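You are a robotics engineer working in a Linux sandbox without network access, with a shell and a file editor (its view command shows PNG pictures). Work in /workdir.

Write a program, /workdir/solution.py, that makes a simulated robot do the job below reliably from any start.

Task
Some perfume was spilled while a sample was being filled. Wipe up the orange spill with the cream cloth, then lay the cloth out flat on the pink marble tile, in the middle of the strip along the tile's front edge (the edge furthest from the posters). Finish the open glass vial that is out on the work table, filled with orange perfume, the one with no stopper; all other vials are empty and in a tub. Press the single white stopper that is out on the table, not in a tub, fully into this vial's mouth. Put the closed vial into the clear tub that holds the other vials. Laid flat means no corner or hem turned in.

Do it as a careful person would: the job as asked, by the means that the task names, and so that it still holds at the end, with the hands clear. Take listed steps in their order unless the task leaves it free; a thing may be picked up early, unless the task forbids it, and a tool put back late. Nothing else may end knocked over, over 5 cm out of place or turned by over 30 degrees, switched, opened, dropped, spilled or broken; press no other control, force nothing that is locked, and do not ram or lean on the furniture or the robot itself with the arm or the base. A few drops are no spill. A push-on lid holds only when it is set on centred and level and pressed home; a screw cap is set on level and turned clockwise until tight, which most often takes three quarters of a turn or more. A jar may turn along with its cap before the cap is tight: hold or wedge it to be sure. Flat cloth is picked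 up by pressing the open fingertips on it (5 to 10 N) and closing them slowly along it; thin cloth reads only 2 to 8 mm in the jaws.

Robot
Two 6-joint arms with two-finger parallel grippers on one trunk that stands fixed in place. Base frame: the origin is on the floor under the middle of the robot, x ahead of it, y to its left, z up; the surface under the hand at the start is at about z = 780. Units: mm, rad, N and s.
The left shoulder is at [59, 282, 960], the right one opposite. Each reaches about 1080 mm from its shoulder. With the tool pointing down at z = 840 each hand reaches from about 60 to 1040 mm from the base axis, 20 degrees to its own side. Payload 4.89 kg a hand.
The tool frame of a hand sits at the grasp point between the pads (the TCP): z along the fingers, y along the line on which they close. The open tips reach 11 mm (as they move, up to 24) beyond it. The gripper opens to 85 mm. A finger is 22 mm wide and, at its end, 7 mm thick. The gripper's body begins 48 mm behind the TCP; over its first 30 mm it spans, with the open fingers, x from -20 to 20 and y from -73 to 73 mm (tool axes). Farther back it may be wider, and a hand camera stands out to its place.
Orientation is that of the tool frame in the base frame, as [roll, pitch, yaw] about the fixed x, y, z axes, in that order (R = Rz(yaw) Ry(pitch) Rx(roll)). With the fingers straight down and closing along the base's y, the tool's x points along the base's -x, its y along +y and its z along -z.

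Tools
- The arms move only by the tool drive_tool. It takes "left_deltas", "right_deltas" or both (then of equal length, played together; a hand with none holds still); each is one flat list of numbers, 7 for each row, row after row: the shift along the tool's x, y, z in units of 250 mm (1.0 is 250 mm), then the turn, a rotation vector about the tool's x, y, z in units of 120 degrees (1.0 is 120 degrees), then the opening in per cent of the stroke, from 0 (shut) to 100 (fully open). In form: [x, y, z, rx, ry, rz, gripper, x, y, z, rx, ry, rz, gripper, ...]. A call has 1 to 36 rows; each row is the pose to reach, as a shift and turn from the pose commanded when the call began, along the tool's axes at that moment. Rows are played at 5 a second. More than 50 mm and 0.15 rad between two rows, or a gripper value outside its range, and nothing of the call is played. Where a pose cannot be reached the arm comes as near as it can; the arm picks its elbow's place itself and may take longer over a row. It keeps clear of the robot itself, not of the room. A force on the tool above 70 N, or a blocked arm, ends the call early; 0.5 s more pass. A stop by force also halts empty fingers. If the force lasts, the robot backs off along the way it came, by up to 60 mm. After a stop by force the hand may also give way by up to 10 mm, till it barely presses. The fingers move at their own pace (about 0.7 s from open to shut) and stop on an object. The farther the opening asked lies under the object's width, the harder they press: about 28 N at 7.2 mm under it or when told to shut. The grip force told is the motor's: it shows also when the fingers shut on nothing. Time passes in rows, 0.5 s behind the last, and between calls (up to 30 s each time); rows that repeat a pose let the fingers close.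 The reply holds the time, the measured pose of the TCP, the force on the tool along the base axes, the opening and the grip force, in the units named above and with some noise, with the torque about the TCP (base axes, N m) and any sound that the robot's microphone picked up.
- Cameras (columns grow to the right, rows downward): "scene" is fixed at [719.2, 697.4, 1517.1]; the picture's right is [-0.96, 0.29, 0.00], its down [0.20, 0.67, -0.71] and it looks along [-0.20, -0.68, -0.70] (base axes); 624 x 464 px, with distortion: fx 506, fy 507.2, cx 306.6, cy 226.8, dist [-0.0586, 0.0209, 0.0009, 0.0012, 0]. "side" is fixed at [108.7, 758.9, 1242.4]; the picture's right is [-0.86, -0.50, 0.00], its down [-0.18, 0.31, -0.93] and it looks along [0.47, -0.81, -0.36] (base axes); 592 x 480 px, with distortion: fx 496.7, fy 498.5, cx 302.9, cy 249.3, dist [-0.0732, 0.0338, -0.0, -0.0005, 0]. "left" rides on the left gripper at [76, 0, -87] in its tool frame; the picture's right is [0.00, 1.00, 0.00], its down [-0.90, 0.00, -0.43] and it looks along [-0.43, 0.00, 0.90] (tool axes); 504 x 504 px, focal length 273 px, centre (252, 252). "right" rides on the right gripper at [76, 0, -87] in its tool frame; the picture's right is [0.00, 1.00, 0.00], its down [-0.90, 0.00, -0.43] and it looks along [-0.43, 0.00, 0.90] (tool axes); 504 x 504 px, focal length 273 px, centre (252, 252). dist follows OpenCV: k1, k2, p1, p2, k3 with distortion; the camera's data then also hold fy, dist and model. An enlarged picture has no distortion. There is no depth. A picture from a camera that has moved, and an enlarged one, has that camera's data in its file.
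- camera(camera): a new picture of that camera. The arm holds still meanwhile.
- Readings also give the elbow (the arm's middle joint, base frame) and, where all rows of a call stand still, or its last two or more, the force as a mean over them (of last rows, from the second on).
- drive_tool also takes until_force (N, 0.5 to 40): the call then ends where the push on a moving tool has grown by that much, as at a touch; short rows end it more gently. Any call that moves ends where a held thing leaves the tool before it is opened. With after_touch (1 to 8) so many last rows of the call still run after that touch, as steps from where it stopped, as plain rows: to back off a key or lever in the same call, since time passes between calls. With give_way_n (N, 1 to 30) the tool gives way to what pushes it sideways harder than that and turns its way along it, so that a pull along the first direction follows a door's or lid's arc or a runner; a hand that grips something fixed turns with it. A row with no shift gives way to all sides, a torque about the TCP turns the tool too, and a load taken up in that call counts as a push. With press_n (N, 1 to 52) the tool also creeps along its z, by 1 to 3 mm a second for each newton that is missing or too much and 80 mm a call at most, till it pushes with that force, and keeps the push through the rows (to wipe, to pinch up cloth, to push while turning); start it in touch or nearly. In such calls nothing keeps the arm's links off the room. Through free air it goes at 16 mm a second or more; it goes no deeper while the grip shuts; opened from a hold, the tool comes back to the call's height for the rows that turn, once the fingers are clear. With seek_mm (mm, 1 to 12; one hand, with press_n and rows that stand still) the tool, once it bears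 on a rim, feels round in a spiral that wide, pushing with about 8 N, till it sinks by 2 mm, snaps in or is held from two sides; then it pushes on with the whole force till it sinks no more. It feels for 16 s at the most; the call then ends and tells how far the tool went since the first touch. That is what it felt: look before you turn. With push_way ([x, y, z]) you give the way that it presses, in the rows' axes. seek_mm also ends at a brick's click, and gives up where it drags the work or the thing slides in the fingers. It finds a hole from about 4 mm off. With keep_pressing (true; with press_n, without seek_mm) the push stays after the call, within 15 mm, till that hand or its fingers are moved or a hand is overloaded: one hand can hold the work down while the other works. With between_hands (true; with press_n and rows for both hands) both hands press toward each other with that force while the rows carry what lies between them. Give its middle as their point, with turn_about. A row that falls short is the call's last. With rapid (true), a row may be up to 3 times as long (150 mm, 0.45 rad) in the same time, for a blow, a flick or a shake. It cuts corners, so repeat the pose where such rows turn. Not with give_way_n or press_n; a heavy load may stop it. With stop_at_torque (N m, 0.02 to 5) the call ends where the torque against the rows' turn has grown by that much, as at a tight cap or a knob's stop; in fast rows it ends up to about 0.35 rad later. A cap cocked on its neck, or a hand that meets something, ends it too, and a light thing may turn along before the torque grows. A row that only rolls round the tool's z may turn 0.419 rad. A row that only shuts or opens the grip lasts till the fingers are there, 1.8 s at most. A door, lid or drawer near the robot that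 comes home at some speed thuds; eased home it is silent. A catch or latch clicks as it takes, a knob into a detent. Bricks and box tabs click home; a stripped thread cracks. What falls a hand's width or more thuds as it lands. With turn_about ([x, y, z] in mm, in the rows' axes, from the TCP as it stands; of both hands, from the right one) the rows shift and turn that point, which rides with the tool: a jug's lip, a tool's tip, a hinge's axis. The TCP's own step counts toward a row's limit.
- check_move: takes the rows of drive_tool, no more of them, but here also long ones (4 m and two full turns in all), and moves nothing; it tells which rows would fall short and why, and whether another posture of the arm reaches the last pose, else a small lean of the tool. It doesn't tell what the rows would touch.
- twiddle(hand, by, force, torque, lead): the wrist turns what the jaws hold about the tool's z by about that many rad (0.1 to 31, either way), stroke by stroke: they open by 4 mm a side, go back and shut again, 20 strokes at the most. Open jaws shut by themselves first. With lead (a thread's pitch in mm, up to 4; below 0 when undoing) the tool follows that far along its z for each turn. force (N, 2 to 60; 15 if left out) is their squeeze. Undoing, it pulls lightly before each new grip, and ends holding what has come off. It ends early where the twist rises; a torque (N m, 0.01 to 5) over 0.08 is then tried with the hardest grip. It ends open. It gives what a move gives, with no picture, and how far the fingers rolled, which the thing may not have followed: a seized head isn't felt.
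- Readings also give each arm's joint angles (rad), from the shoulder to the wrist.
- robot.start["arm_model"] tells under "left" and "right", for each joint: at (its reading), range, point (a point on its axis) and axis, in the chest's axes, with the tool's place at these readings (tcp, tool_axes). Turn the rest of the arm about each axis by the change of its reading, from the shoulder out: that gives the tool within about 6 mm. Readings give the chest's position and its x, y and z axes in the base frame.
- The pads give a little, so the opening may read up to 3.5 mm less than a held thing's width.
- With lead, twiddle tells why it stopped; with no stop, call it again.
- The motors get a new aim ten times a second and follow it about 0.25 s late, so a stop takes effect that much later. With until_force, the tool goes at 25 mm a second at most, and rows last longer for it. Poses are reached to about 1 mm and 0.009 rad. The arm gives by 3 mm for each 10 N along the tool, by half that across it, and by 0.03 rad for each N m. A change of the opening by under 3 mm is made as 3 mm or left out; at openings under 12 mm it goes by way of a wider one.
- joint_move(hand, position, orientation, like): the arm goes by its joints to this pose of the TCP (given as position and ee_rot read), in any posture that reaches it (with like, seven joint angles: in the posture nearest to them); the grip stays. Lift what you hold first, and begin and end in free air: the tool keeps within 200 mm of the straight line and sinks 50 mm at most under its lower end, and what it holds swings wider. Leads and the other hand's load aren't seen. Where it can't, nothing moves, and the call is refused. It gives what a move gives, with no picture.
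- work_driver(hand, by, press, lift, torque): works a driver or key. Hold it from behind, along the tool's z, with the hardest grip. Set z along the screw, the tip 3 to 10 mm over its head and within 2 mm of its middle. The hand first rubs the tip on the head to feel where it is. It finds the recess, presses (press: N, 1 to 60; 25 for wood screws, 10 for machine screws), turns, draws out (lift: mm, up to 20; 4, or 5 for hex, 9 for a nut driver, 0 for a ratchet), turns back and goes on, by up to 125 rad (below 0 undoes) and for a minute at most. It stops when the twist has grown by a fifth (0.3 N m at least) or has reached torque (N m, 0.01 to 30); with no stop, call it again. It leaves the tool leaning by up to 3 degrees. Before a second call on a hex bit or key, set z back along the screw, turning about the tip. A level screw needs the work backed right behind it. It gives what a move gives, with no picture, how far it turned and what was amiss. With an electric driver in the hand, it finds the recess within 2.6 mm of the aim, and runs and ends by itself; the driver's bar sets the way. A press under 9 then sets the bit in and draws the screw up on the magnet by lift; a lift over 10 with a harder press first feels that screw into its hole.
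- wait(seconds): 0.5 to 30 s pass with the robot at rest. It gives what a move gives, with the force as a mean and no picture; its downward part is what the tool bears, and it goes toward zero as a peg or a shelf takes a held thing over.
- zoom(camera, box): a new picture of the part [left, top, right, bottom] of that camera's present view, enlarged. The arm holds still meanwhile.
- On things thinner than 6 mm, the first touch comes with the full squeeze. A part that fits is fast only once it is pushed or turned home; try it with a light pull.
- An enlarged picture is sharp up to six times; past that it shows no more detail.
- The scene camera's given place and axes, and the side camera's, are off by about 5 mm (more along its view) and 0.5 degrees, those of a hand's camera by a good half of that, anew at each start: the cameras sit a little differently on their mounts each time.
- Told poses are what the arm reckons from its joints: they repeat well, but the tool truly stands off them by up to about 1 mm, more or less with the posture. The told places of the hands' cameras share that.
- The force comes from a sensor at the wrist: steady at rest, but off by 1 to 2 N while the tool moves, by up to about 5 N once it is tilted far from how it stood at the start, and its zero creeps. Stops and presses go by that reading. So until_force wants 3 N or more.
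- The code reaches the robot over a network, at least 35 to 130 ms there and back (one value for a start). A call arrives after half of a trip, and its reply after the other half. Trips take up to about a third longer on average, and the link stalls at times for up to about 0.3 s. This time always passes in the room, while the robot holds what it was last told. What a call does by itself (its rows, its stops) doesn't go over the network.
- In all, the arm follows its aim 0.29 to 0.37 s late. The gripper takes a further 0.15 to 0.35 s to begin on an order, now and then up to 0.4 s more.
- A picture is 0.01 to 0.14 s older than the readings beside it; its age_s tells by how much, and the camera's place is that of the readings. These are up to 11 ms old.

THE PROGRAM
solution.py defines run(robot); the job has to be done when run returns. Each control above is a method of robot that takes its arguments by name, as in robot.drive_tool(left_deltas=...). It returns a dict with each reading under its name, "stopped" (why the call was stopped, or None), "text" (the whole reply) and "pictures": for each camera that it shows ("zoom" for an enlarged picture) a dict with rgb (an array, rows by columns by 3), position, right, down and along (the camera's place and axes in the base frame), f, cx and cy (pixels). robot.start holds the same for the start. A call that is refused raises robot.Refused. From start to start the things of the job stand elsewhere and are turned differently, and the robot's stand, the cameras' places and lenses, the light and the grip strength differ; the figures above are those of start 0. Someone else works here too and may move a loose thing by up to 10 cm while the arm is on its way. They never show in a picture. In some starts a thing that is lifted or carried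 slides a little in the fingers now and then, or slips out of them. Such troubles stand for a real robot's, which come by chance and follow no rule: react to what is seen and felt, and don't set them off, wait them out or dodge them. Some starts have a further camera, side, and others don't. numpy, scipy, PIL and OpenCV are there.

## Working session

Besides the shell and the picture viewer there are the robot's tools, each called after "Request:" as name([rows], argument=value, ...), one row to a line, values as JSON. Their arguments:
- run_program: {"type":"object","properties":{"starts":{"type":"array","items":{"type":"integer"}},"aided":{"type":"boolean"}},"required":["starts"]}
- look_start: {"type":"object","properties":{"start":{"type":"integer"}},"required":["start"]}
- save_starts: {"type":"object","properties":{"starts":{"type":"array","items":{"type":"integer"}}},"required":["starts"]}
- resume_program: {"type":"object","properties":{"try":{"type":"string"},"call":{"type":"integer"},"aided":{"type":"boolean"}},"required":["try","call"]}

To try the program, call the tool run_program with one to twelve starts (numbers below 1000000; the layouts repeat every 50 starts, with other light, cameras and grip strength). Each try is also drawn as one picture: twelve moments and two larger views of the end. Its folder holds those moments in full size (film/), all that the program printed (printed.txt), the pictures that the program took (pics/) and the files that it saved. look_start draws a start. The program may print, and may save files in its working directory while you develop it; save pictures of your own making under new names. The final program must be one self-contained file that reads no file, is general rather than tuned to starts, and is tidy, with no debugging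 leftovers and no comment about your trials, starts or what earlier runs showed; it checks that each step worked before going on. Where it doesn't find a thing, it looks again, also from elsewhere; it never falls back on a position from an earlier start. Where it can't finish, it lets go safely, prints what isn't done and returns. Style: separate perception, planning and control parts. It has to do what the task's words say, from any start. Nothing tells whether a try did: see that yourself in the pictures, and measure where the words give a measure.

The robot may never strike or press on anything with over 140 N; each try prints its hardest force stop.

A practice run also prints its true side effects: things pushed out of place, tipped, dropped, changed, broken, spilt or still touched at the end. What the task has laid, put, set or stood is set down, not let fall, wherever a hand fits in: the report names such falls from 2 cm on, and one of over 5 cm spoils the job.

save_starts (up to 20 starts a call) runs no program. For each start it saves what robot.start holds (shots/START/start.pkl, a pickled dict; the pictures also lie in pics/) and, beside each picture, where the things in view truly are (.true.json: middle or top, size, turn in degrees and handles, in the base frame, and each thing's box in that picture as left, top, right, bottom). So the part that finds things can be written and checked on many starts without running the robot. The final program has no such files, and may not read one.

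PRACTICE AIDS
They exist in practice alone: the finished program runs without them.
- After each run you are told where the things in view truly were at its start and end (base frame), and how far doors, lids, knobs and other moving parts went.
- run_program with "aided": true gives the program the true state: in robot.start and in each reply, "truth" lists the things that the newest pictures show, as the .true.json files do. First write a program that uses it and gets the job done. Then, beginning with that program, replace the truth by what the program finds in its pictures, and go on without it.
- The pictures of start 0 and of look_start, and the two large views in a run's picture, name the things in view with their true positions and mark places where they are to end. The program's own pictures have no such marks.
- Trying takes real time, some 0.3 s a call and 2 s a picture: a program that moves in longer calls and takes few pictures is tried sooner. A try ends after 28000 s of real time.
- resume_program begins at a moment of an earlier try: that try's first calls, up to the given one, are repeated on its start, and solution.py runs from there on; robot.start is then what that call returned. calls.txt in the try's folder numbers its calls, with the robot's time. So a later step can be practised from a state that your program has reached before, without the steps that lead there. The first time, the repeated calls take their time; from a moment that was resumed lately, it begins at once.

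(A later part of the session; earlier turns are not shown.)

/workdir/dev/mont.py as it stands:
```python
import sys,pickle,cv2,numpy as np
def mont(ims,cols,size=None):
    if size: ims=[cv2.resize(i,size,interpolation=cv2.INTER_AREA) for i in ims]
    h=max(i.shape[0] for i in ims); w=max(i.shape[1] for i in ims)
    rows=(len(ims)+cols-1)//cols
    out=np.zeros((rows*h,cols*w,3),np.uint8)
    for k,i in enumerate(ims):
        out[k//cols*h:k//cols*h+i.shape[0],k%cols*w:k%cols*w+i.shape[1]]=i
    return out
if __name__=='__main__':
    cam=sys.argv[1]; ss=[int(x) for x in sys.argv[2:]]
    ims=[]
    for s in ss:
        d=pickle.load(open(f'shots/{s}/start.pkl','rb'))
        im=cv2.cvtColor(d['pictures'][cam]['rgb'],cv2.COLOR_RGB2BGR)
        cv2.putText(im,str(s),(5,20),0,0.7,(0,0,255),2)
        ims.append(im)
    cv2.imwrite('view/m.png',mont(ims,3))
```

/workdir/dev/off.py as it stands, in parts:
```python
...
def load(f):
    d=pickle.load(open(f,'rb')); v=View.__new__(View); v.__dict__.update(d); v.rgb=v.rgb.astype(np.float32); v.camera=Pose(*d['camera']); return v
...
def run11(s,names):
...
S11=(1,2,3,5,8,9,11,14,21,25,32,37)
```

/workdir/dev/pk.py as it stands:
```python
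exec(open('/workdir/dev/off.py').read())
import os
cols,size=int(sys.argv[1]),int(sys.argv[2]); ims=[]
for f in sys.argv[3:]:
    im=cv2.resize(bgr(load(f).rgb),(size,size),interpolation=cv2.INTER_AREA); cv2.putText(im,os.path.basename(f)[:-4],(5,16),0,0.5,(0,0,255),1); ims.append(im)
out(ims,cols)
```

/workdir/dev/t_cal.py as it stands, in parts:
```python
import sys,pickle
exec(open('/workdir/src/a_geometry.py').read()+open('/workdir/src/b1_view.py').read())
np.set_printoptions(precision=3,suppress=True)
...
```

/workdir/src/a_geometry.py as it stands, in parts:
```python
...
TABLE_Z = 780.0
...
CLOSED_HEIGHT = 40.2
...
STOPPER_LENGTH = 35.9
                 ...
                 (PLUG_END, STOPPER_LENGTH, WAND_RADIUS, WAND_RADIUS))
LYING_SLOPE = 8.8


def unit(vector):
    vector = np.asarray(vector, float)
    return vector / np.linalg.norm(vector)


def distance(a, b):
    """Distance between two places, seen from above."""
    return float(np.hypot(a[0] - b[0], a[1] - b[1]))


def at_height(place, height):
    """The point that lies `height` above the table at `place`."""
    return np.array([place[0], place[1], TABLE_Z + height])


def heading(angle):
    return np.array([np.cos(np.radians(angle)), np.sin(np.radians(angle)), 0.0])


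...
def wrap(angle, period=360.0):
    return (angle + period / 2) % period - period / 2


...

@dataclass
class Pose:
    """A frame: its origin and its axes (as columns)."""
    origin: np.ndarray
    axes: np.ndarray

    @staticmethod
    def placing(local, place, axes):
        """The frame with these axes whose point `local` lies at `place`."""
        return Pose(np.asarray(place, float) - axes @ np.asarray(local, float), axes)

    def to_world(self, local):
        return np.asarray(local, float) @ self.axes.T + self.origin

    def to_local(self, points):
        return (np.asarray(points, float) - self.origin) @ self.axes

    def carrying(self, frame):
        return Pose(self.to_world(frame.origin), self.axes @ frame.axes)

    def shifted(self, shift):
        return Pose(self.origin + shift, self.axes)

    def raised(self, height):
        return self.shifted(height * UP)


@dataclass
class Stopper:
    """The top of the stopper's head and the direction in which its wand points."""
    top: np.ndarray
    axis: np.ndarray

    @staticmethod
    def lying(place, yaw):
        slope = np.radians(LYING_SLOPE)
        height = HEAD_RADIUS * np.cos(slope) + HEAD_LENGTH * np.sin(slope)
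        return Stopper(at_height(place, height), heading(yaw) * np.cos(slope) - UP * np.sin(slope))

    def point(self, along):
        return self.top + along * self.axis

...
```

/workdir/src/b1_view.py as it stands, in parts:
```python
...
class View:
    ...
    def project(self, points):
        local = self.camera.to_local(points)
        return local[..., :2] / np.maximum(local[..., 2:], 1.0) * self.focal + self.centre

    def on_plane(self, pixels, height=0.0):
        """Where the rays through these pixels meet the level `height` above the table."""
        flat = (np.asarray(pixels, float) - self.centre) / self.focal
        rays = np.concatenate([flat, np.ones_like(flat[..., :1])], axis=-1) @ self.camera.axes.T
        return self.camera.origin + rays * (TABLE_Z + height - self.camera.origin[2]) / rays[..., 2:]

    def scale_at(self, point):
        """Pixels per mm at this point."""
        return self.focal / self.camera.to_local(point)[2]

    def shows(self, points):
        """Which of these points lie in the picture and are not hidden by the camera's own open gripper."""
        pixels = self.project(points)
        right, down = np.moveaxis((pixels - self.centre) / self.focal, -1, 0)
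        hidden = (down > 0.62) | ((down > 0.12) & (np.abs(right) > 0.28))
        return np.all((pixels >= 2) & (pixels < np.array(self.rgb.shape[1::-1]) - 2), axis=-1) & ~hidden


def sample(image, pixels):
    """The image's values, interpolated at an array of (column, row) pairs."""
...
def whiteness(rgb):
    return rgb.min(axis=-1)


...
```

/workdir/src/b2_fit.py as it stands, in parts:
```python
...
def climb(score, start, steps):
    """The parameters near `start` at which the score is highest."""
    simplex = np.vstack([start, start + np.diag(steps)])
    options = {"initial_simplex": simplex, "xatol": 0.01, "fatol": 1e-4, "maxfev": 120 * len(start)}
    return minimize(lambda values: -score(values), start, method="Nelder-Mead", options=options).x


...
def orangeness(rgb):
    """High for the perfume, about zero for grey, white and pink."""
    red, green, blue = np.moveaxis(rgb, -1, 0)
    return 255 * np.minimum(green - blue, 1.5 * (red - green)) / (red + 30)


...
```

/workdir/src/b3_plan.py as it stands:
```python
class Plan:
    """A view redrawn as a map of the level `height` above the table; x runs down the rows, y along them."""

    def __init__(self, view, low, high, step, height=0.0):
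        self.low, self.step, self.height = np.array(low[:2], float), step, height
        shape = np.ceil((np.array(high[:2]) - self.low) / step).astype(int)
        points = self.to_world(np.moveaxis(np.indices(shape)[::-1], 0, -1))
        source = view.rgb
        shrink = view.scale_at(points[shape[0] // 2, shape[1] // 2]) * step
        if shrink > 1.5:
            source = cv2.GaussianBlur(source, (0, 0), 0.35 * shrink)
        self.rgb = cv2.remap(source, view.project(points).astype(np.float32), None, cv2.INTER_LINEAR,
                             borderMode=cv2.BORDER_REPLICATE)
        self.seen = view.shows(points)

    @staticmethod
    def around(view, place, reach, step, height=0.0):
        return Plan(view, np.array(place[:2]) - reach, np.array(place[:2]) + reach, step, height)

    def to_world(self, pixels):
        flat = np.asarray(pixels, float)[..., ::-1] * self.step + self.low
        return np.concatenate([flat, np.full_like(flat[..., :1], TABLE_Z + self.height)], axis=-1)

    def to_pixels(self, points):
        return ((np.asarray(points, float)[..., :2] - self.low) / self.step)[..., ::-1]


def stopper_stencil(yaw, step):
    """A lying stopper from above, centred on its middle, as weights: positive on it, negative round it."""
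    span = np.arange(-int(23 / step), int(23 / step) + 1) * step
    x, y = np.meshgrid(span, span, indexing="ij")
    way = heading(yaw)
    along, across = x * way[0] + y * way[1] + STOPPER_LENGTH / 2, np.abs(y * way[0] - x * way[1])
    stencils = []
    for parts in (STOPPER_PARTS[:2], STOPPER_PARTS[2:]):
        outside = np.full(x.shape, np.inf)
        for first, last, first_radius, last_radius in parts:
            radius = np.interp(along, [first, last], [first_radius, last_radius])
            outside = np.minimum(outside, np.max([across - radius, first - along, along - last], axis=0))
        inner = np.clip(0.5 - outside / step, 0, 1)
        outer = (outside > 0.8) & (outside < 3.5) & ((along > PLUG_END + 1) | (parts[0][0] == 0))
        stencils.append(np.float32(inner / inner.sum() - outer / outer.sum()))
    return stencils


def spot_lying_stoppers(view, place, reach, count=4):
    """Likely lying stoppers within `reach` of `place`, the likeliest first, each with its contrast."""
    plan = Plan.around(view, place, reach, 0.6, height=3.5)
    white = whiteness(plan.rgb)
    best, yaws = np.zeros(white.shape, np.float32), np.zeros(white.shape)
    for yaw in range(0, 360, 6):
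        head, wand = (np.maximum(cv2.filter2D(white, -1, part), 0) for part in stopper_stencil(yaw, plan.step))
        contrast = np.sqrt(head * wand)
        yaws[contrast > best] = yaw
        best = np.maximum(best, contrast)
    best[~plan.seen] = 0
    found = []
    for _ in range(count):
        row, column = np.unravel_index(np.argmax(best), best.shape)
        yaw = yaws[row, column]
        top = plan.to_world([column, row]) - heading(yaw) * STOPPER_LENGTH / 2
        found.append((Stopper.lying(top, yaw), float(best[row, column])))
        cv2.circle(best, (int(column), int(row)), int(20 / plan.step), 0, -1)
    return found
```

View /workdir/view/m.jpg

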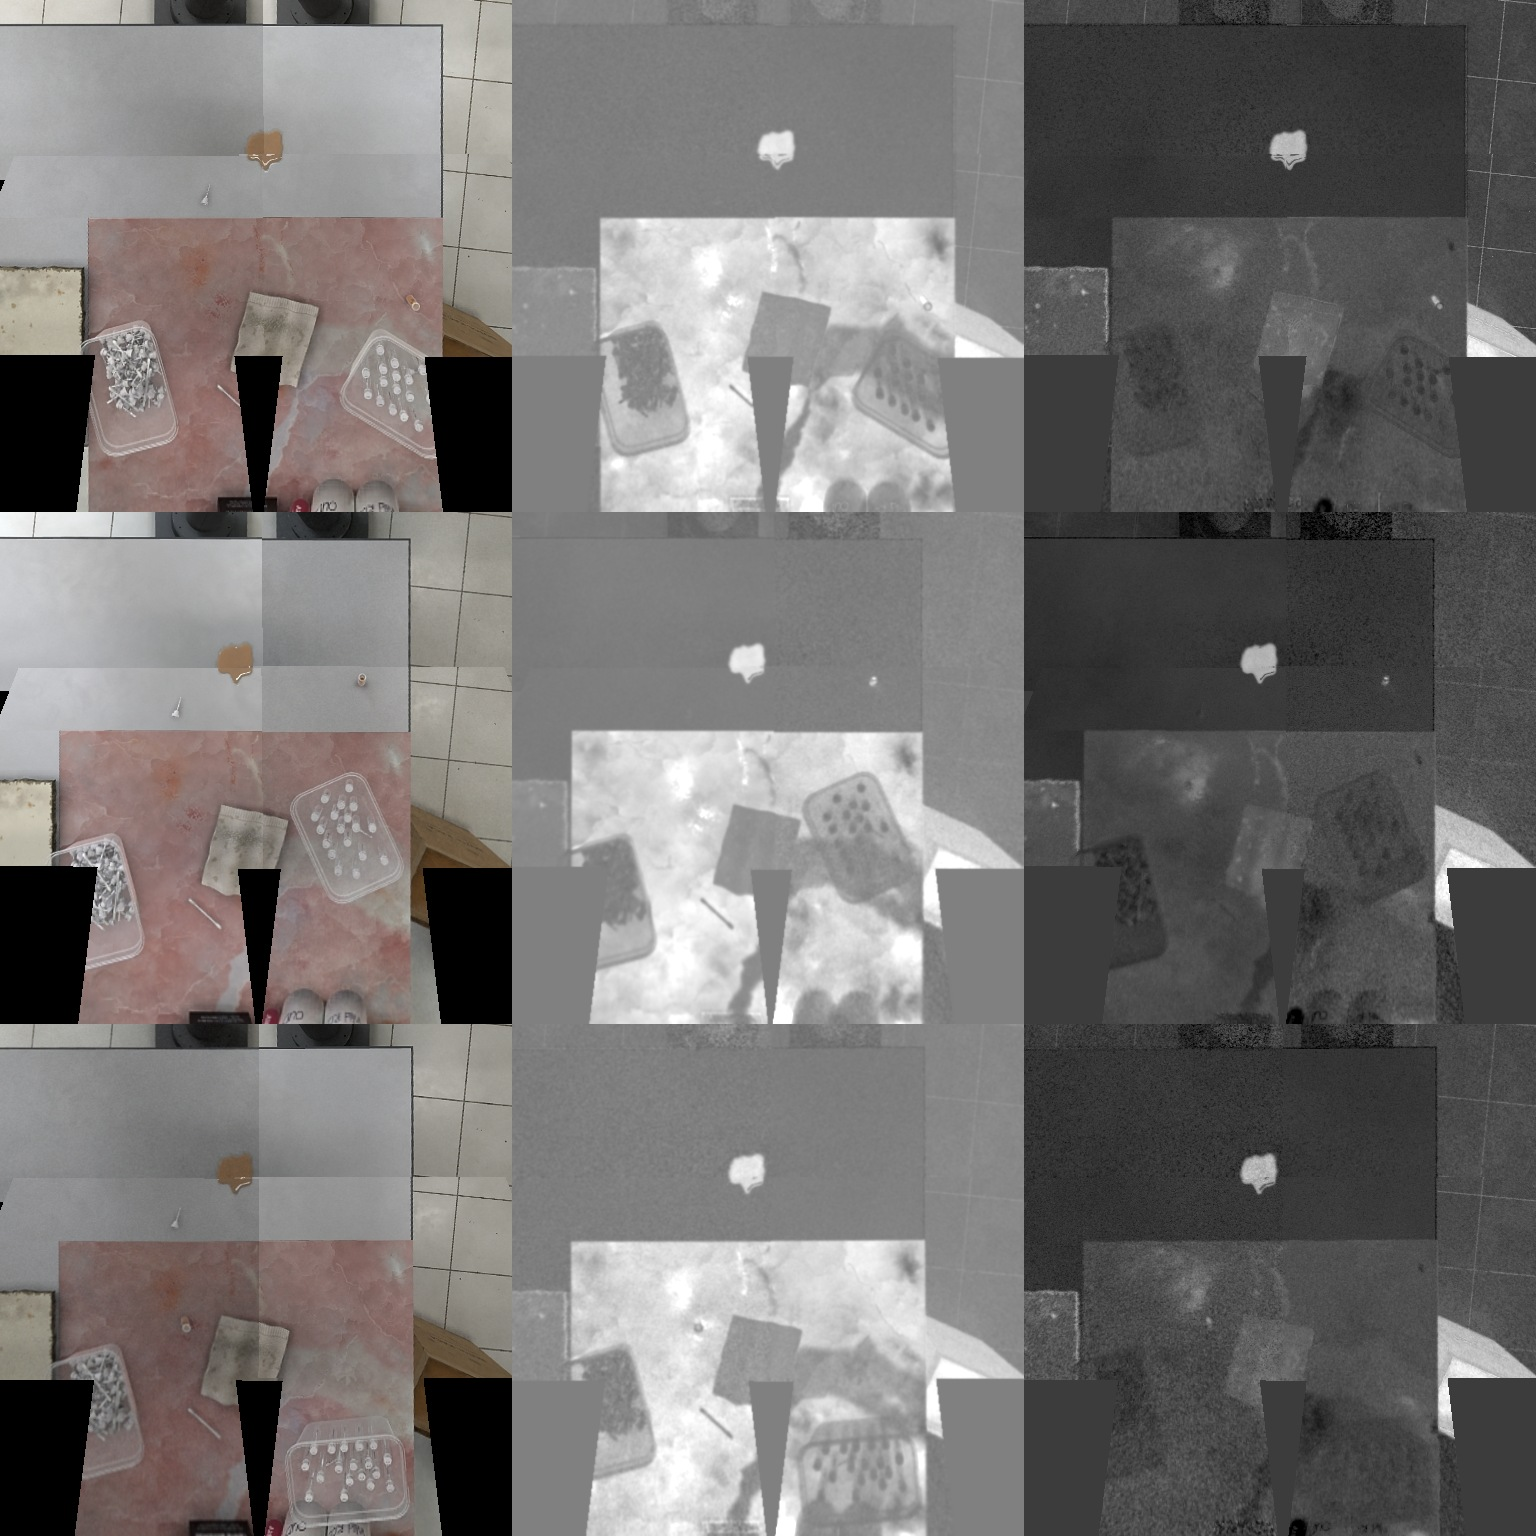

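```bash
cd /workdir && python3 - <<'EOF'
p='src/a_geometry.py'; s=open(p).read()
s=s.replace('''LYING_SLOPE = 8.8
''','''LYING_SLOPE = 8.8

CLOTH_HALF = (60.0, 68.5)
STRIP_DEPTH = 140.0
TUB_HEIGHT = 55.8
TUB_FLOOR_HEIGHT = 1.6
TUB_FLOOR_HALF = (44.0, 70.0)
# The tub's three bright rim lines: (half width, half length, corner radius, height).
TUB_RIMS = ((60.5, 86.5, 25.2, 55.7), (57.4, 83.5, 23.2, 55.9), (55.5, 81.8, 21.5, 48.8))
''')
s=s.replace('''@dataclass
class Stopper:''','''@dataclass
class Patch:
    """A rectangle on the table, maybe with rounded corners; its first half size lies along `yaw`."""
    centre: np.ndarray
    yaw: float
    half: tuple
    radius: float = 0.0

    @property
    def frame(self):
        return Pose(at_height(self.centre, 0.0), Rotation.from_euler("z", self.yaw, degrees=True).as_matrix())

    def to_local(self, points):
        return (np.asarray(points, float)[..., :2] - self.centre[:2]) @ self.frame.axes[:2, :2]

    def to_world(self, local, height=0.0):
        local = np.asarray(local, float)
        return self.frame.to_world(np.concatenate([local, np.full_like(local[..., :1], height)], axis=-1))

    def gap(self, points):
        """How far points lie outside the patch, seen from above; negative inside it."""
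        beyond = np.abs(self.to_local(points)) - self.half + self.radius
        return np.linalg.norm(np.maximum(beyond, 0), axis=-1) + np.minimum(beyond.max(axis=-1), 0) - self.radius

    def outline(self, count=80, height=0.0):
        """Evenly spaced points round the patch."""
        arcs = np.radians(np.linspace(0, 90, 7) + 90 * np.arange(4)[:, None])
        hubs = np.array([[1, 1], [-1, 1], [-1, -1], [1, -1]]) * (np.array(self.half) - self.radius)
        ring = (hubs[:, None] + max(self.radius, 1e-3) * np.dstack([np.cos(arcs), np.sin(arcs)])).reshape(-1, 2)
        ring = np.vstack([ring, ring[:1]])
        run = np.r_[0, np.cumsum(np.linalg.norm(np.diff(ring, axis=0), axis=1))]
        marks = np.linspace(0, run[-1], count, endpoint=False)
        return self.to_world(np.c_[np.interp(marks, run, ring[:, 0]), np.interp(marks, run, ring[:, 1])], height)


def cloth_at(centre, yaw):
    return Patch(np.array(centre[:2], float), yaw, CLOTH_HALF)


def tub_at(centre, yaw, rim=0):
    width, length, radius, _ = TUB_RIMS[rim]
    return Patch(np.array(centre[:2], float), yaw, (width, length), radius)


@dataclass
class Stopper:''')
open(p,'w').write(s)

p='src/b3_plan.py'; s=open(p).read()
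old=s[s.index('class Plan:'):s.index('def stopper_stencil')]
new='''class Plan:
    """Views redrawn as one map of the level `height` above the table; x runs down the rows, y along them."""

    def __init__(self, views, low, high, step, height=0.0):
        self.low, self.step, self.height = np.array(low[:2], float), step, height
        shape = np.ceil((np.array(high[:2]) - self.low) / step).astype(int)
        self.points = self.to_world(np.moveaxis(np.indices(shape)[::-1], 0, -1))
        self.rgb, nearness = None, np.zeros(shape)
        for view in views:
            shrink = view.scale_at(view.on_plane(np.array(view.rgb.shape[1::-1]) / 2, height)) * step
            source = cv2.GaussianBlur(view.rgb, (0, 0), 0.35 * shrink) if shrink > 1.5 else view.rgb
            rgb = cv2.remap(source, view.project(self.points).astype(np.float32), None, cv2.INTER_LINEAR,
                            borderMode=cv2.BORDER_REPLICATE)
            near = view.shows(self.points) / np.linalg.norm(self.points - view.camera.origin, axis=-1)
            self.rgb = rgb if self.rgb is None else np.where((near > nearness)[..., None], rgb, self.rgb)
            nearness = np.maximum(nearness, near)
        self.seen = nearness > 0

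    @staticmethod
    def around(view, place, reach, step, height=0.0):
        return Plan([view], np.array(place[:2]) - reach, np.array(place[:2]) + reach, step, height)

    @staticmethod
    def of(view, step, height=0.0):
        """A map of the part of the work area that lies below the view's camera."""
        reach = min(view.camera.origin[2] - TABLE_Z, 400.0)
        return Plan.around(view, view.on_plane(np.array(view.rgb.shape[1::-1]) / 2, height), reach, step, height)

    def to_world(self, pixels):
        flat = np.asarray(pixels, float)[..., ::-1] * self.step + self.low
        return np.concatenate([flat, np.full_like(flat[..., :1], TABLE_Z + self.height)], axis=-1)

    def to_pixels(self, points):
        return ((np.asarray(points, float)[..., :2] - self.low) / self.step)[..., ::-1]

    def smooth(self, image, blur):
        return cv2.GaussianBlur(np.float32(image), (0, 0), blur / self.step)

    def seen_within(self, margin):
        """Where everything within `margin` is seen."""
        return cv2.distanceTransform(np.pad(self.seen, 1).astype(np.uint8), cv2.DIST_L2, 3)[1:-1, 1:-1] \\
            > margin / self.step

    def peaks(self, score, spacing, count):
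        """The highest points of a score map, at least `spacing` apart, as (row, column) pairs."""
        score, found = np.float32(score), []
        while len(found) < count and score.max() > 0:
            row, column = np.unravel_index(np.argmax(score), score.shape)
            found.append((row, column))
            score = cv2.circle(score.copy(), (int(column), int(row)), int(spacing / self.step), 0, -1)
        return found


def best_turn(responses):
    """From (yaw, score map) pairs: the best score at each pixel and the yaw that gives it."""
    best = yaws = None
    for yaw, score in responses:
        yaws = np.full(score.shape, float(yaw)) if best is None else np.where(score > best, yaw, yaws)
        best = score if best is None else np.maximum(best, score)
    return best, yaws


'''
s=s.replace(old,new)
old=s[s.index('def spot_lying_stoppers'):]
new='''def spot_lying_stoppers(plan, count):
    """Likely lying stoppers on a map, the likeliest first, each with its contrast."""
    white = whiteness(plan.rgb)

    def contrast(yaw):
        head, wand = (np.maximum(cv2.filter2D(white, -1, part), 0) for part in stopper_stencil(yaw, plan.step))
        return np.sqrt(head * wand)

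    best, yaws = best_turn((yaw, contrast(yaw)) for yaw in range(0, 360, 6))
    return [(Stopper.lying(plan.points[peak] - heading(yaws[peak]) * STOPPER_LENGTH / 2, yaws[peak]), best[peak])
            for peak in plan.peaks(best * plan.seen_within(12), 20, count)]


'''
s=s.replace(old,new); open(p,'w').write(s)
EOF
cat > src/b5_scene.py <<'EOF'
def pinkness(rgb):
    red, green, blue = np.moveaxis(rgb, -1, 0)
    return 255 * (red - green - np.maximum(1.2 * (green - blue) - 0.3 * (red - green), 0)) / (red + 30)


def find_strip(plan):
    """The strip along the pink tile's edge that faces the robot; None if the map doesn't show all of it."""
    pink = (plan.smooth(pinkness(plan.rgb), 1.5) > 14) & plan.seen
    labels, count = ndimage.label(ndimage.binary_opening(pink, iterations=2))
    if not count:
        return None
    tile = labels == 1 + np.argmax(np.bincount(labels.ravel())[1:])
    columns = np.flatnonzero(tile.any(axis=0))
    front = plan.to_world(np.c_[columns, np.argmax(tile[:, columns], axis=0) - 0.5])
    line = least_squares(lambda v: v[0] + v[1] * front[:, 1] - front[:, 0], [np.median(front[:, 0]), 0.0],
                         loss="cauchy").x
    band = Patch(np.array([line[0], 0.0]), -np.degrees(np.arctan(line[1])), (0, 0))
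    depth, along = band.to_local(plan.points[tile]).T
    slices = [along[np.abs(depth - level) < plan.step] for level in range(10, 100, 6)]
    if min(len(part) for part in slices) < 100:
        return None
    ends = np.percentile([part.min() for part in slices], 30), np.percentile([part.max() for part in slices], 70)
    beyond = band.to_world([[-8, ends[0] - 8], [-8, ends[1] + 8]])
    if sample(np.float32(plan.seen), plan.to_pixels(beyond)).min() < 1:
        return None
    centre = band.to_world([STRIP_DEPTH / 2, np.mean(ends)])
    return Patch(centre[:2], band.yaw, (STRIP_DEPTH / 2, (ends[1] - ends[0]) / 2))


def find_puddles(plan, allowed, level=20.0, least_area=20.0):
    """The orange puddles on the allowed part of a map, the largest first, each as the points it covers."""
    orange = plan.smooth(orangeness(plan.rgb), 1.2)
    around = ndimage.median_filter(orange[::8, ::8], size=int(12 / plan.step) * 2 + 1)
    around = cv2.resize(around, orange.shape[::-1], interpolation=cv2.INTER_LINEAR)
    wet = (orange - np.clip(around, 0, 15) > level) & plan.seen & allowed
    labels, count = ndimage.label(ndimage.binary_closing(wet, iterations=int(3 / plan.step)))
    puddles = [plan.points[labels == label] for label in range(1, count + 1)]
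    return sorted((part for part in puddles if len(part) * plan.step ** 2 >= least_area), key=len, reverse=True)


def spot_vials(view, count):
    """Likely places of small orange things, the likeliest first, each with its contrast."""
    plan = Plan.of(view, 1.2, height=9.0)
    orange = orangeness(plan.smooth(plan.rgb, 1.5))
    ring = np.zeros((31, 31), np.uint8)
    cv2.circle(ring, (15, 15), 14, 1, 2)
    contrast = plan.smooth(orange, 2.0) - np.maximum(cv2.dilate(plan.smooth(orange, 3.0), ring), 0)
    return [(plan.points[peak][:2], contrast[peak]) for peak in plan.peaks(contrast * plan.seen_within(5), 25, count)]


def line_stencil(points, step):
    """Weights that average a map over these points, given in mm from the stencil's middle."""
    size = int(np.abs(points[:, :2]).max() / step) + 2
    stencil = np.zeros((2 * size + 1,) * 2, np.float32)
    np.add.at(stencil, tuple(np.round(points[:, :2] / step).astype(int).T + size), 1 / len(points))
    return stencil


def bright_lines(image, blur):
    """From -1 to 1: how much a pixel lies on a thin bright line; `blur` is in pixels."""
    return np.tanh((cv2.GaussianBlur(image, (0, 0), blur) - cv2.GaussianBlur(image, (0, 0), 3 * blur)) / 6)


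def spot_tubs(view, count):
    """Likely tubs, the likeliest first, each with the support for its rim."""
    plan = Plan.of(view, 2.0, TUB_HEIGHT)
    lines = bright_lines(whiteness(plan.rgb), 1.0) * plan.seen
    best, yaws = best_turn((yaw, cv2.filter2D(lines, -1, line_stencil(tub_at((0, 0), yaw, 1).outline(400), plan.step),
                                              borderType=cv2.BORDER_CONSTANT)) for yaw in range(0, 180, 3))
    return [(tub_at(plan.points[peak], yaws[peak]), best[peak]) for peak in plan.peaks(best, 100, count)]


def refine_tub(view, guess):
    """The tub fitted to a close picture, and the support that the picture gives it."""
    values = np.array([*guess.centre, guess.yaw])
    white, scale = whiteness(view.rgb), view.scale_at(at_height(guess.centre, TUB_HEIGHT))
    for blur in (2.0, 1.0, 0.45):
        lines = bright_lines(white, max(blur * scale, 0.7))

        def score(trial):
            points = np.vstack([tub_at(trial[:2], trial[2], rim).outline(120, TUB_RIMS[rim][3]) for rim in range(3)])
            return float(np.mean(sample(lines, view.project(points)) * view.shows(points)))

        values = climb(score, values, [blur, blur, blur])
    return tub_at(values[:2], values[2]), score(values)


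def find_heads(view, tub):
    """The places of the round white heads of the vials that stand in a tub."""
    plan = Plan.around(view, tub.centre, 95, 0.5, TUB_FLOOR_HEIGHT + CLOSED_HEIGHT - 1)
    x, y = (np.indices((41, 41)) - 20) * plan.step
    radius, angle = np.hypot(x, y), np.degrees(np.arctan2(y, x))
    white = whiteness(plan.rgb)

    def mean_over(part):
        return cv2.filter2D(white, -1, np.float32(part / part.sum()))

    sectors = [(np.abs(wrap(angle - middle)) < 30) for middle in range(0, 360, 45)]
    steps = np.sort([mean_over(part & (radius > 3.8) & (radius < 5.4)) - mean_over(part & (radius > 6.6) & (radius < 8.4))
                     for part in sectors], axis=0)
    roundness = steps[1:6].mean(axis=0) * (plan.seen & (tub.gap(plan.points) < -14))
    peaks = plan.peaks(roundness, 10, 30)
    return np.array([[*plan.points[peak][:2],roundness[peak]] for peak in peaks if roundness[peak] > 4]).reshape(-1, 3)


def cloth_sides(cloth, count=24, inset=0.0):
    """For each side of the cloth: points along it, and its outward direction."""
    sides = []
    for index in range(4):
        outward, along = (cloth.frame.axes @ heading(90 * index + turn) for turn in (0, 90))
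        reach, length = cloth.half[index % 2], cloth.half[1 - index % 2] - inset
        middle = at_height(cloth.centre, 2.0) + reach * outward
        sides.append((middle + np.linspace(-length, length, count)[:, None] * along, outward))
    return sides


def spot_cloth(view):
    """The likeliest place of the flat cloth, with its support."""
    plan = Plan.of(view, 2.0, 2.0)
    smooth = plan.smooth(plan.rgb, 2.5)
    slopes = np.gradient(np.dstack([smooth[..., 1], 2 * pinkness(smooth)]), axis=(0, 1))
    red, green, blue = np.moveaxis(smooth, -1, 0)
    cream = np.float32((red > 0.97 * green) & (green > 1.02 * blue) & (pinkness(smooth) < 8) & plan.seen)

    def support(yaw):
        cloth, scores = cloth_at((0, 0), yaw), []
        for points, outward in cloth_sides(cloth, 60):
            step = np.linalg.norm(outward[0] * slopes[0] + outward[1] * slopes[1], axis=-1) * plan.seen
            scores.append(cv2.filter2D(step / (step + 4), -1, line_stencil(points, plan.step),
                                       borderType=cv2.BORDER_CONSTANT))
        inner = cloth.to_world(np.moveaxis(np.mgrid[-1:1:40j, -1:1:40j], 0, -1).reshape(-1, 2) * cloth.half * 0.9)
        filled = cv2.filter2D(cream, -1, line_stencil(inner, plan.step), borderType=cv2.BORDER_CONSTANT)
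        return (np.min(scores, axis=0) + np.mean(scores, axis=0)) / 2 * (0.3 + 0.7 * filled)

    best, yaws = best_turn((yaw, support(yaw)) for yaw in range(0, 180, 4))
    peak = np.unravel_index(np.argmax(best), best.shape)
    return cloth_at(plan.points[peak], yaws[peak]), float(best[peak])


EOF
cat > dev/t_s.py <<'EOF'
exec(open('/workdir/dev/off.py').read())
for s in S11:
    vs,T,e=run11(s,('nearr','nearl','farr','farl'))
    t0=time.time()
    plan=Plan(vs,(150,-550),(1150,550),1.5)
    strip=find_strip(plan)
    pud=find_puddles(plan,(np.abs(strip.to_local(plan.points)[...,1])<strip.half[1]-3)&(plan.points[...,0]<1000))
    print(s,'strip',strip.centre-e[:2],round(strip.yaw,2),round(strip.half[1],1),'puddles',[(int(len(p)*2.25),(p.mean(0)-e)[:2].round().tolist()) for p in pud[:5]])
    V=np.array([t['centre'] for t in T if t['name']=='glass vial' and t['foot_top_z'][0]<781][0][:2])
    print('   vial',[[(int(c),'*' if distance(p,V)<8 else '') for p,c in spot_vials(v,3)] for v in vs])
    tub=[t for t in T if t['name']=='vial tub'][0]
    print('   tub',[[(round(float(c),2),'*' if distance(p.centre,tub['top'])<8 and abs(wrap(p.yaw-tub['yaw'],180))<6 else (p.centre-e[:2]).round().tolist()) for p,c in spot_tubs(v,2)] for v in vs[2:]])
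    print('   cloth',[((c.centre-e[:2]).round().tolist(),c.yaw,round(q,2)) for c,q in map(spot_cloth,vs)])
    print('   stop',[[(int(c),'*' if distance(p.point(14),e+[-120,-99,0])<8 else (p.top-e)[:2].round().tolist()) for p,c in spot_lying_stoppers(Plan.of(v,1.2,3.5),3)] for v in vs[2:]],round(time.time()-t0,1))
EOF
python3 dev/t_s.py | sed 's/np.float64//g'
```

```text
1 strip [-10.72  -0.75] 0.01 299.3 puddles [(2745, [-199.0, 0.0])]
   vial [[(7, ''), (4, ''), (4, '')], [(28, '*'), (3, ''), (2, '')], [(28, ''), (24, '*'), (18, '')], [(15, '*'), (5, ''), (4, '')]]
   tub [[(0.75, [171.0, -225.0]), (0.52, [59.0, -385.0])], [(0.53, '*'), (0.46, [87.0, -9.0])]]
   cloth [([-453.0, -10.0], (20.0), 0.29), ([-247.0, 382.0], (84.0), 0.48), ([68.0, -367.0], (0.0), 0.4), ([125.0, 13.0], (76.0), 0.57)]
   stop [[(32, [156.0, -260.0]), (32, [145.0, -276.0]), (30, [150.0, -270.0])], [(61, [419.0, -27.0]), (60, [437.0, -34.0]), (52, [437.0, -59.0])]] 13.3
2 strip [-10.94  -0.23] 0.04 300.8 puddles [(3008, [-199.0, -0.0]), (103, [59.0, 248.0])]
   vial [[(5, ''), (4, ''), (4, '')], [(25, '*'), (4, ''), (4, '')], [(39, ''), (24, ''), (14, '')], [(21, '*'), (4, ''), (4, '')]]
   tub [[(0.73, [170.0, -225.0]), (0.52, [58.0, -377.0])], [(0.51, [171.0, 228.0]), (0.4, [-141.0, 188.0])]]
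   cloth [([-446.0, -311.0], (160.0), 0.3), ([-239.0, 410.0], (84.0), 0.51), ([75.0, -367.0], (96.0), 0.39), ([39.0, 374.0], (172.0), 0.51)]
   stop [[(57, [437.0, -62.0]), (53, [148.0, -226.0]), (51, [165.0, -202.0])], [(42, [434.0, 53.0]), (42, [425.0, 56.0]), (36, [-158.0, 306.0])]] 12.7
3 strip [-11.84  -1.86] 0.43 298.6 puddles [(2850, [-198.0, -1.0]), (81, [94.0, 223.0])]
   vial [[(4, ''), (3, ''), (3, '')], [(24, '*'), (2, ''), (2, '')], [(30, ''), (21, '*'), (12, '')], [(21, '*'), (4, ''), (3, '')]]
   tub [[(0.63, [171.0, -226.0]), (0.41, [59.0, -372.0])], [(0.85, [223.0, 157.0]), (0.44, [-97.0, 371.0])]]
   cloth [([-451.0, 100.0], (16.0), 0.32), ([-247.0, 443.0], (84.0), 0.53), ([129.0, 15.0], (76.0), 0.44), ([40.0, 419.0], (88.0), 0.46)]
   stop [[(52, [440.0, -32.0]), (48, [440.0, 20.0]), (46, [215.0, -245.0])], [(46, [445.0, 70.0]), (45, [241.0, 290.0]), (44, [464.0, 65.0])]] 13.0
5 strip [-8.33 -1.36] -0.36 297.9 puddles [(2850, [-197.0, 0.0]), (51, [-165.0, 215.0])]
   vial [[(19, '*'), (4, ''), (3, '')], [(16, '*'), (3, ''), (2, '')], [(31, ''), (11, ''), (11, '')], [(15, '*'), (4, ''), (3, '')]]
   tub [[(0.61, [173.0, -223.0]), (0.39, [59.0, -371.0])], [(0.89, '*'), (0.41, [-138.0, 190.0])]]
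   cloth [([-440.0, 101.0], (28.0), 0.27), ([-239.0, 442.0], (84.0), 0.5), ([129.0, 16.0], (76.0), 0.43), ([42.0, 418.0], (88.0), 0.44)]
   stop [[(55, [442.0, -65.0]), (49, [424.0, -43.0]), (49, [444.0, -12.0])], [(36, [468.0, 67.0]), (36, [238.0, 291.0]), (34, [444.0, 73.0])]] 13.3
8 strip [-11.22  -0.81] -0.19 299.3 puddles [(2837, [-198.0, -1.0]), (126, [-227.0, 283.0])]
   vial [[(9, ''), (5, ''), (5, '')], [(21, '*'), (2, ''), (2, '')], [(32, ''), (23, ''), (17, '')], [(5, ''), (4, ''), (4, '')]]
   tub [[(0.76, [169.0, -225.0]), (0.53, [57.0, -385.0])], [(0.75, '*'), (0.42, [87.0, -9.0])]]
   cloth [([-448.0, -12.0], (16.0), 0.25), ([-246.0, 381.0], (84.0), 0.44), ([73.0, -359.0], (92.0), 0.37), ([126.0, 13.0], (76.0), 0.54)]
   stop [[(45, [143.0, -277.0]), (40, [209.0, -233.0]), (40, [48.0, -316.0])], [(50, [25.0, 207.0]), (40, [436.0, -34.0]), (37, [-191.0, -21.0])]] 13.1
9 strip [-12.6    0.33] 0.24 300.8 puddles [(2799, [-200.0, -0.0])]
   vial [[(27, '*'), (3, ''), (3, '')], [(3, ''), (3, ''), (3, '')], [(28, ''), (13, '*'), (12, '')], [(26, '*'), (4, ''), (3, '')]]
   tub [[(0.6, [170.0, -223.0]), (0.39, [58.0, -371.0])], [(0.82, '*'), (0.46, [146.0, 199.0])]]
   cloth [([-453.0, 123.0], (16.0), 0.3), ([-244.0, 446.0], (88.0), 0.47), ([67.0, -380.0], (0.0), 0.43), ([37.0, 421.0], (88.0), 0.46)]
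   stop [[(31, [416.0, -14.0]), (29, [436.0, -31.0]), (28, [201.0, -80.0])], [(37, [459.0, 73.0]), (36, [236.0, 297.0]), (36, [-163.0, 305.0])]] 13.4
11 strip [-9.25 -2.17] -0.27 298.5 puddles [(2659, [-199.0, -3.0]), (20, [-64.0, 278.0])]
   vial [[(4, ''), (4, ''), (3, '')], [(26, '*'), (4, ''), (3, '')], [(10, ''), (9, ''), (5, '')], [(13, '*'), (6, ''), (3, '')]]
   tub [[(0.47, [171.0, -224.0]), (0.36, [53.0, -372.0])], [(0.88, '*'), (0.42, [-147.0, 190.0])]]
   cloth [([-476.0, 122.0], (84.0), 0.51), ([-277.0, 443.0], (84.0), 0.48), ([124.0, 16.0], (76.0), 0.28), ([4.0, 418.0], (88.0), 0.42)]
   stop [[(41, [203.0, -81.0]), (35, [251.0, -28.0]), (33, [82.0, -317.0])], [(25, [-19.0, 205.0]), (24, [195.0, 292.0]), (24, [416.0, 82.0])]] 13.3
14 strip [-9.86 -1.25] 0.01 299.2 puddles [(2697, [-198.0, -2.0]), (92, [30.0, 47.0])]
   vial [[(4, ''), (4, ''), (3, '')], [(2, ''), (2, ''), (2, '')], [(23, '*'), (9, ''), (9, '')], [(23, '*'), (4, ''), (3, '')]]
   tub [[(0.5, [172.0, -224.0]), (0.39, [98.0, 28.0])], [(0.82, '*'), (0.41, [-147.0, 193.0])]]
   cloth [([-478.0, 119.0], (88.0), 0.56), ([-275.0, 443.0], (84.0), 0.47), ([32.0, -384.0], (136.0), 0.27), ([-120.0, 429.0], (84.0), 0.47)]
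   stop [[(44, [-203.0, 22.0]), (42, '*'), (42, [83.0, -317.0])], [(27, [191.0, 292.0]), (25, [179.0, 292.0]), (25, [9.0, 165.0])]] 13.0
21 strip [-10.62  -0.68] 0.21 299.3 puddles [(2679, [-199.0, -0.0]), (103, [-107.0, 278.0])]
   vial [[(10, ''), (4, ''), (4, '')], [(4, ''), (3, ''), (3, '')], [(30, ''), (23, ''), (19, '')], [(27, '*'), (4, ''), (4, '')]]
   tub [[(0.74, [173.0, -224.0]), (0.51, [55.0, -384.0])], [(0.44, [-150.0, 178.0]), (0.43, [80.0, -10.0])]]
   cloth [([-466.0, -346.0], (176.0), 0.52), ([-472.0, -132.0], (176.0), 0.57), ([64.0, -362.0], (8.0), 0.28), ([10.0, 358.0], (88.0), 0.52)]
   stop [[(48, [146.0, -276.0]), (46, [-193.0, 22.0]), (45, [151.0, -183.0])], [(44, [-196.0, -27.0]), (44, [-178.0, -2.0]), (39, [-186.0, 304.0])]] 12.7
25 strip [-10.65  -0.43] 0.16 298.6 puddles [(2893, [-198.0, -0.0]), (112, [-91.0, 32.0])]
   vial [[(4, ''), (4, ''), (3, '')], [(4, ''), (3, ''), (2, '')], [(32, ''), (29, ''), (28, '*')], [(31, '*'), (4, ''), (4, '')]]
   tub [[(0.67, [170.0, -225.0]), (0.44, [90.0, -345.0])], [(0.81, '*'), (0.46, [96.0, 4.0])]]
   cloth [([105.0, -62.0], (0.0), 0.18), ([-206.0, 445.0], (84.0), 0.46), ([126.0, 16.0], (76.0), 0.63), ([125.0, 10.0], (76.0), 0.63)]
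   stop [[(49, [165.0, -202.0]), (47, [419.0, 12.0]), (47, [434.0, 22.0])], [(31, [244.0, 295.0]), (30, [228.0, 295.0]), (27, [448.0, 70.0])]] 12.3
32 strip [-10.92  -3.48] 0.04 298.5 puddles [(2823, [-198.0, -2.0]), (72, [15.0, 37.0])]
   vial [[(4, ''), (3, ''), (3, '')], [(3, ''), (2, ''), (2, '')], [(30, ''), (28, ''), (17, '*')], [(19, '*'), (5, ''), (3, '')]]
   tub [[(0.63, [169.0, -227.0]), (0.43, [57.0, -373.0])], [(0.84, '*'), (0.42, [-3.0, 117.0])]]
   cloth [([-454.0, 125.0], (16.0), 0.32), ([-244.0, 442.0], (84.0), 0.53), ([127.0, 13.0], (76.0), 0.45), ([-87.0, 429.0], (84.0), 0.48)]
   stop [[(42, [418.0, -17.0]), (41, [150.0, -235.0]), (41, [80.0, -318.0])], [(45, [-7.0, 219.0]), (43, [463.0, 67.0]), (42, [442.0, 72.0])]] 12.8
37 strip [-11.78  -1.67] 0.17 299.3 puddles [(2468, [-199.0, -2.0]), (69, [-324.0, 134.0])]
   vial [[(30, '*'), (4, ''), (3, '')], [(41, '*'), (3, ''), (2, '')], [(27, ''), (21, ''), (12, '')], [(9, ''), (9, ''), (5, '')]]
   tub [[(0.71, [167.0, -226.0]), (0.44, [51.0, -378.0])], [(0.65, '*'), (0.44, [-149.0, 185.0])]]
   cloth [([-471.0, -313.0], (176.0), 0.51), ([-467.0, -98.0], (176.0), 0.52), ([29.0, -378.0], (132.0), 0.26), ([4.0, 372.0], (176.0), 0.48)]
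   stop [[(57, [-177.0, 1.0]), (48, [-208.0, -20.0]), (47, [-178.0, -9.0])], [(52, [-208.0, -19.0]), (42, [-179.0, -8.0]), (38, [-201.0, 6.0])]] 13.0
```

```bash
cd /workdir; python3 dev/pk.py 5 320 runs/011_start{1,5,9,11,25}/*cloth.pkl runs/011_start{3,5,9,11,32}/*vial.pkl runs/011_start{3,5,9,11,14}/*stop.pkl; python3 - <<'EOF'
import pickle
d=pickle.load(open('/workdir/shots/0/start.pkl','rb'))
print(d.keys())
m=d['arm_model']; print(m.keys()); print(m['left'])
EOF
```

```text
dict_keys(['stopped', 'text', 'time', 'left_position', 'left_ee_rot', 'left_force', 'left_torque', 'left_grip_width', 'left_grip_force', 'left_joint angles', 'left_elbow', 'right_position', 'right_ee_rot', 'right_force', 'right_torque', 'right_grip_width', 'right_grip_force', 'right_joint angles', 'right_elbow', 'chest position', 'chest axes', 'pictures', 'arm_model'])
dict_keys(['left', 'right'])
{'at': [0.00576, -0.159, 0.0, 1.7558, 1.59575, 1.57045, 0.00524], 'range': [[-2.96706, 2.96706], [-1.65806, 1.95477], [0.0, 0.0], [0.03491, 2.86234], [-1.15192, 4.76475], [-2.96706, 2.96706], [-3.05433, 3.05433]], 'point': [[60.0, 420.0, 0.0], [59.2, 282.0, 0.0], [59.2, 282.0, 0.0], [-7.3, 413.4, 419.6], [384.5, 411.1, 409.5], [383.8, 284.1, 409.5], [483.7, 283.5, 309.4]], 'axis': [[0.0, 0.0, -1.0], [0.0057, 1.0, 0.0], [0.0, 0.0, 0.0], [0.0057, 1.0, 0.0], [-0.0057, -1.0, 0.0], [1.0, -0.0057, -0.001], [0.001, 0.0004, 1.0]], 'slides': [False, False, False, False, False, False, False], 'tcp': [483.6, 283.5, 167.3], 'tool_axes': [[-1.0, 0.0005, 0.001], [0.0005, 1.0, -0.0004], [-0.001, -0.0004, -1.0]]}
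```

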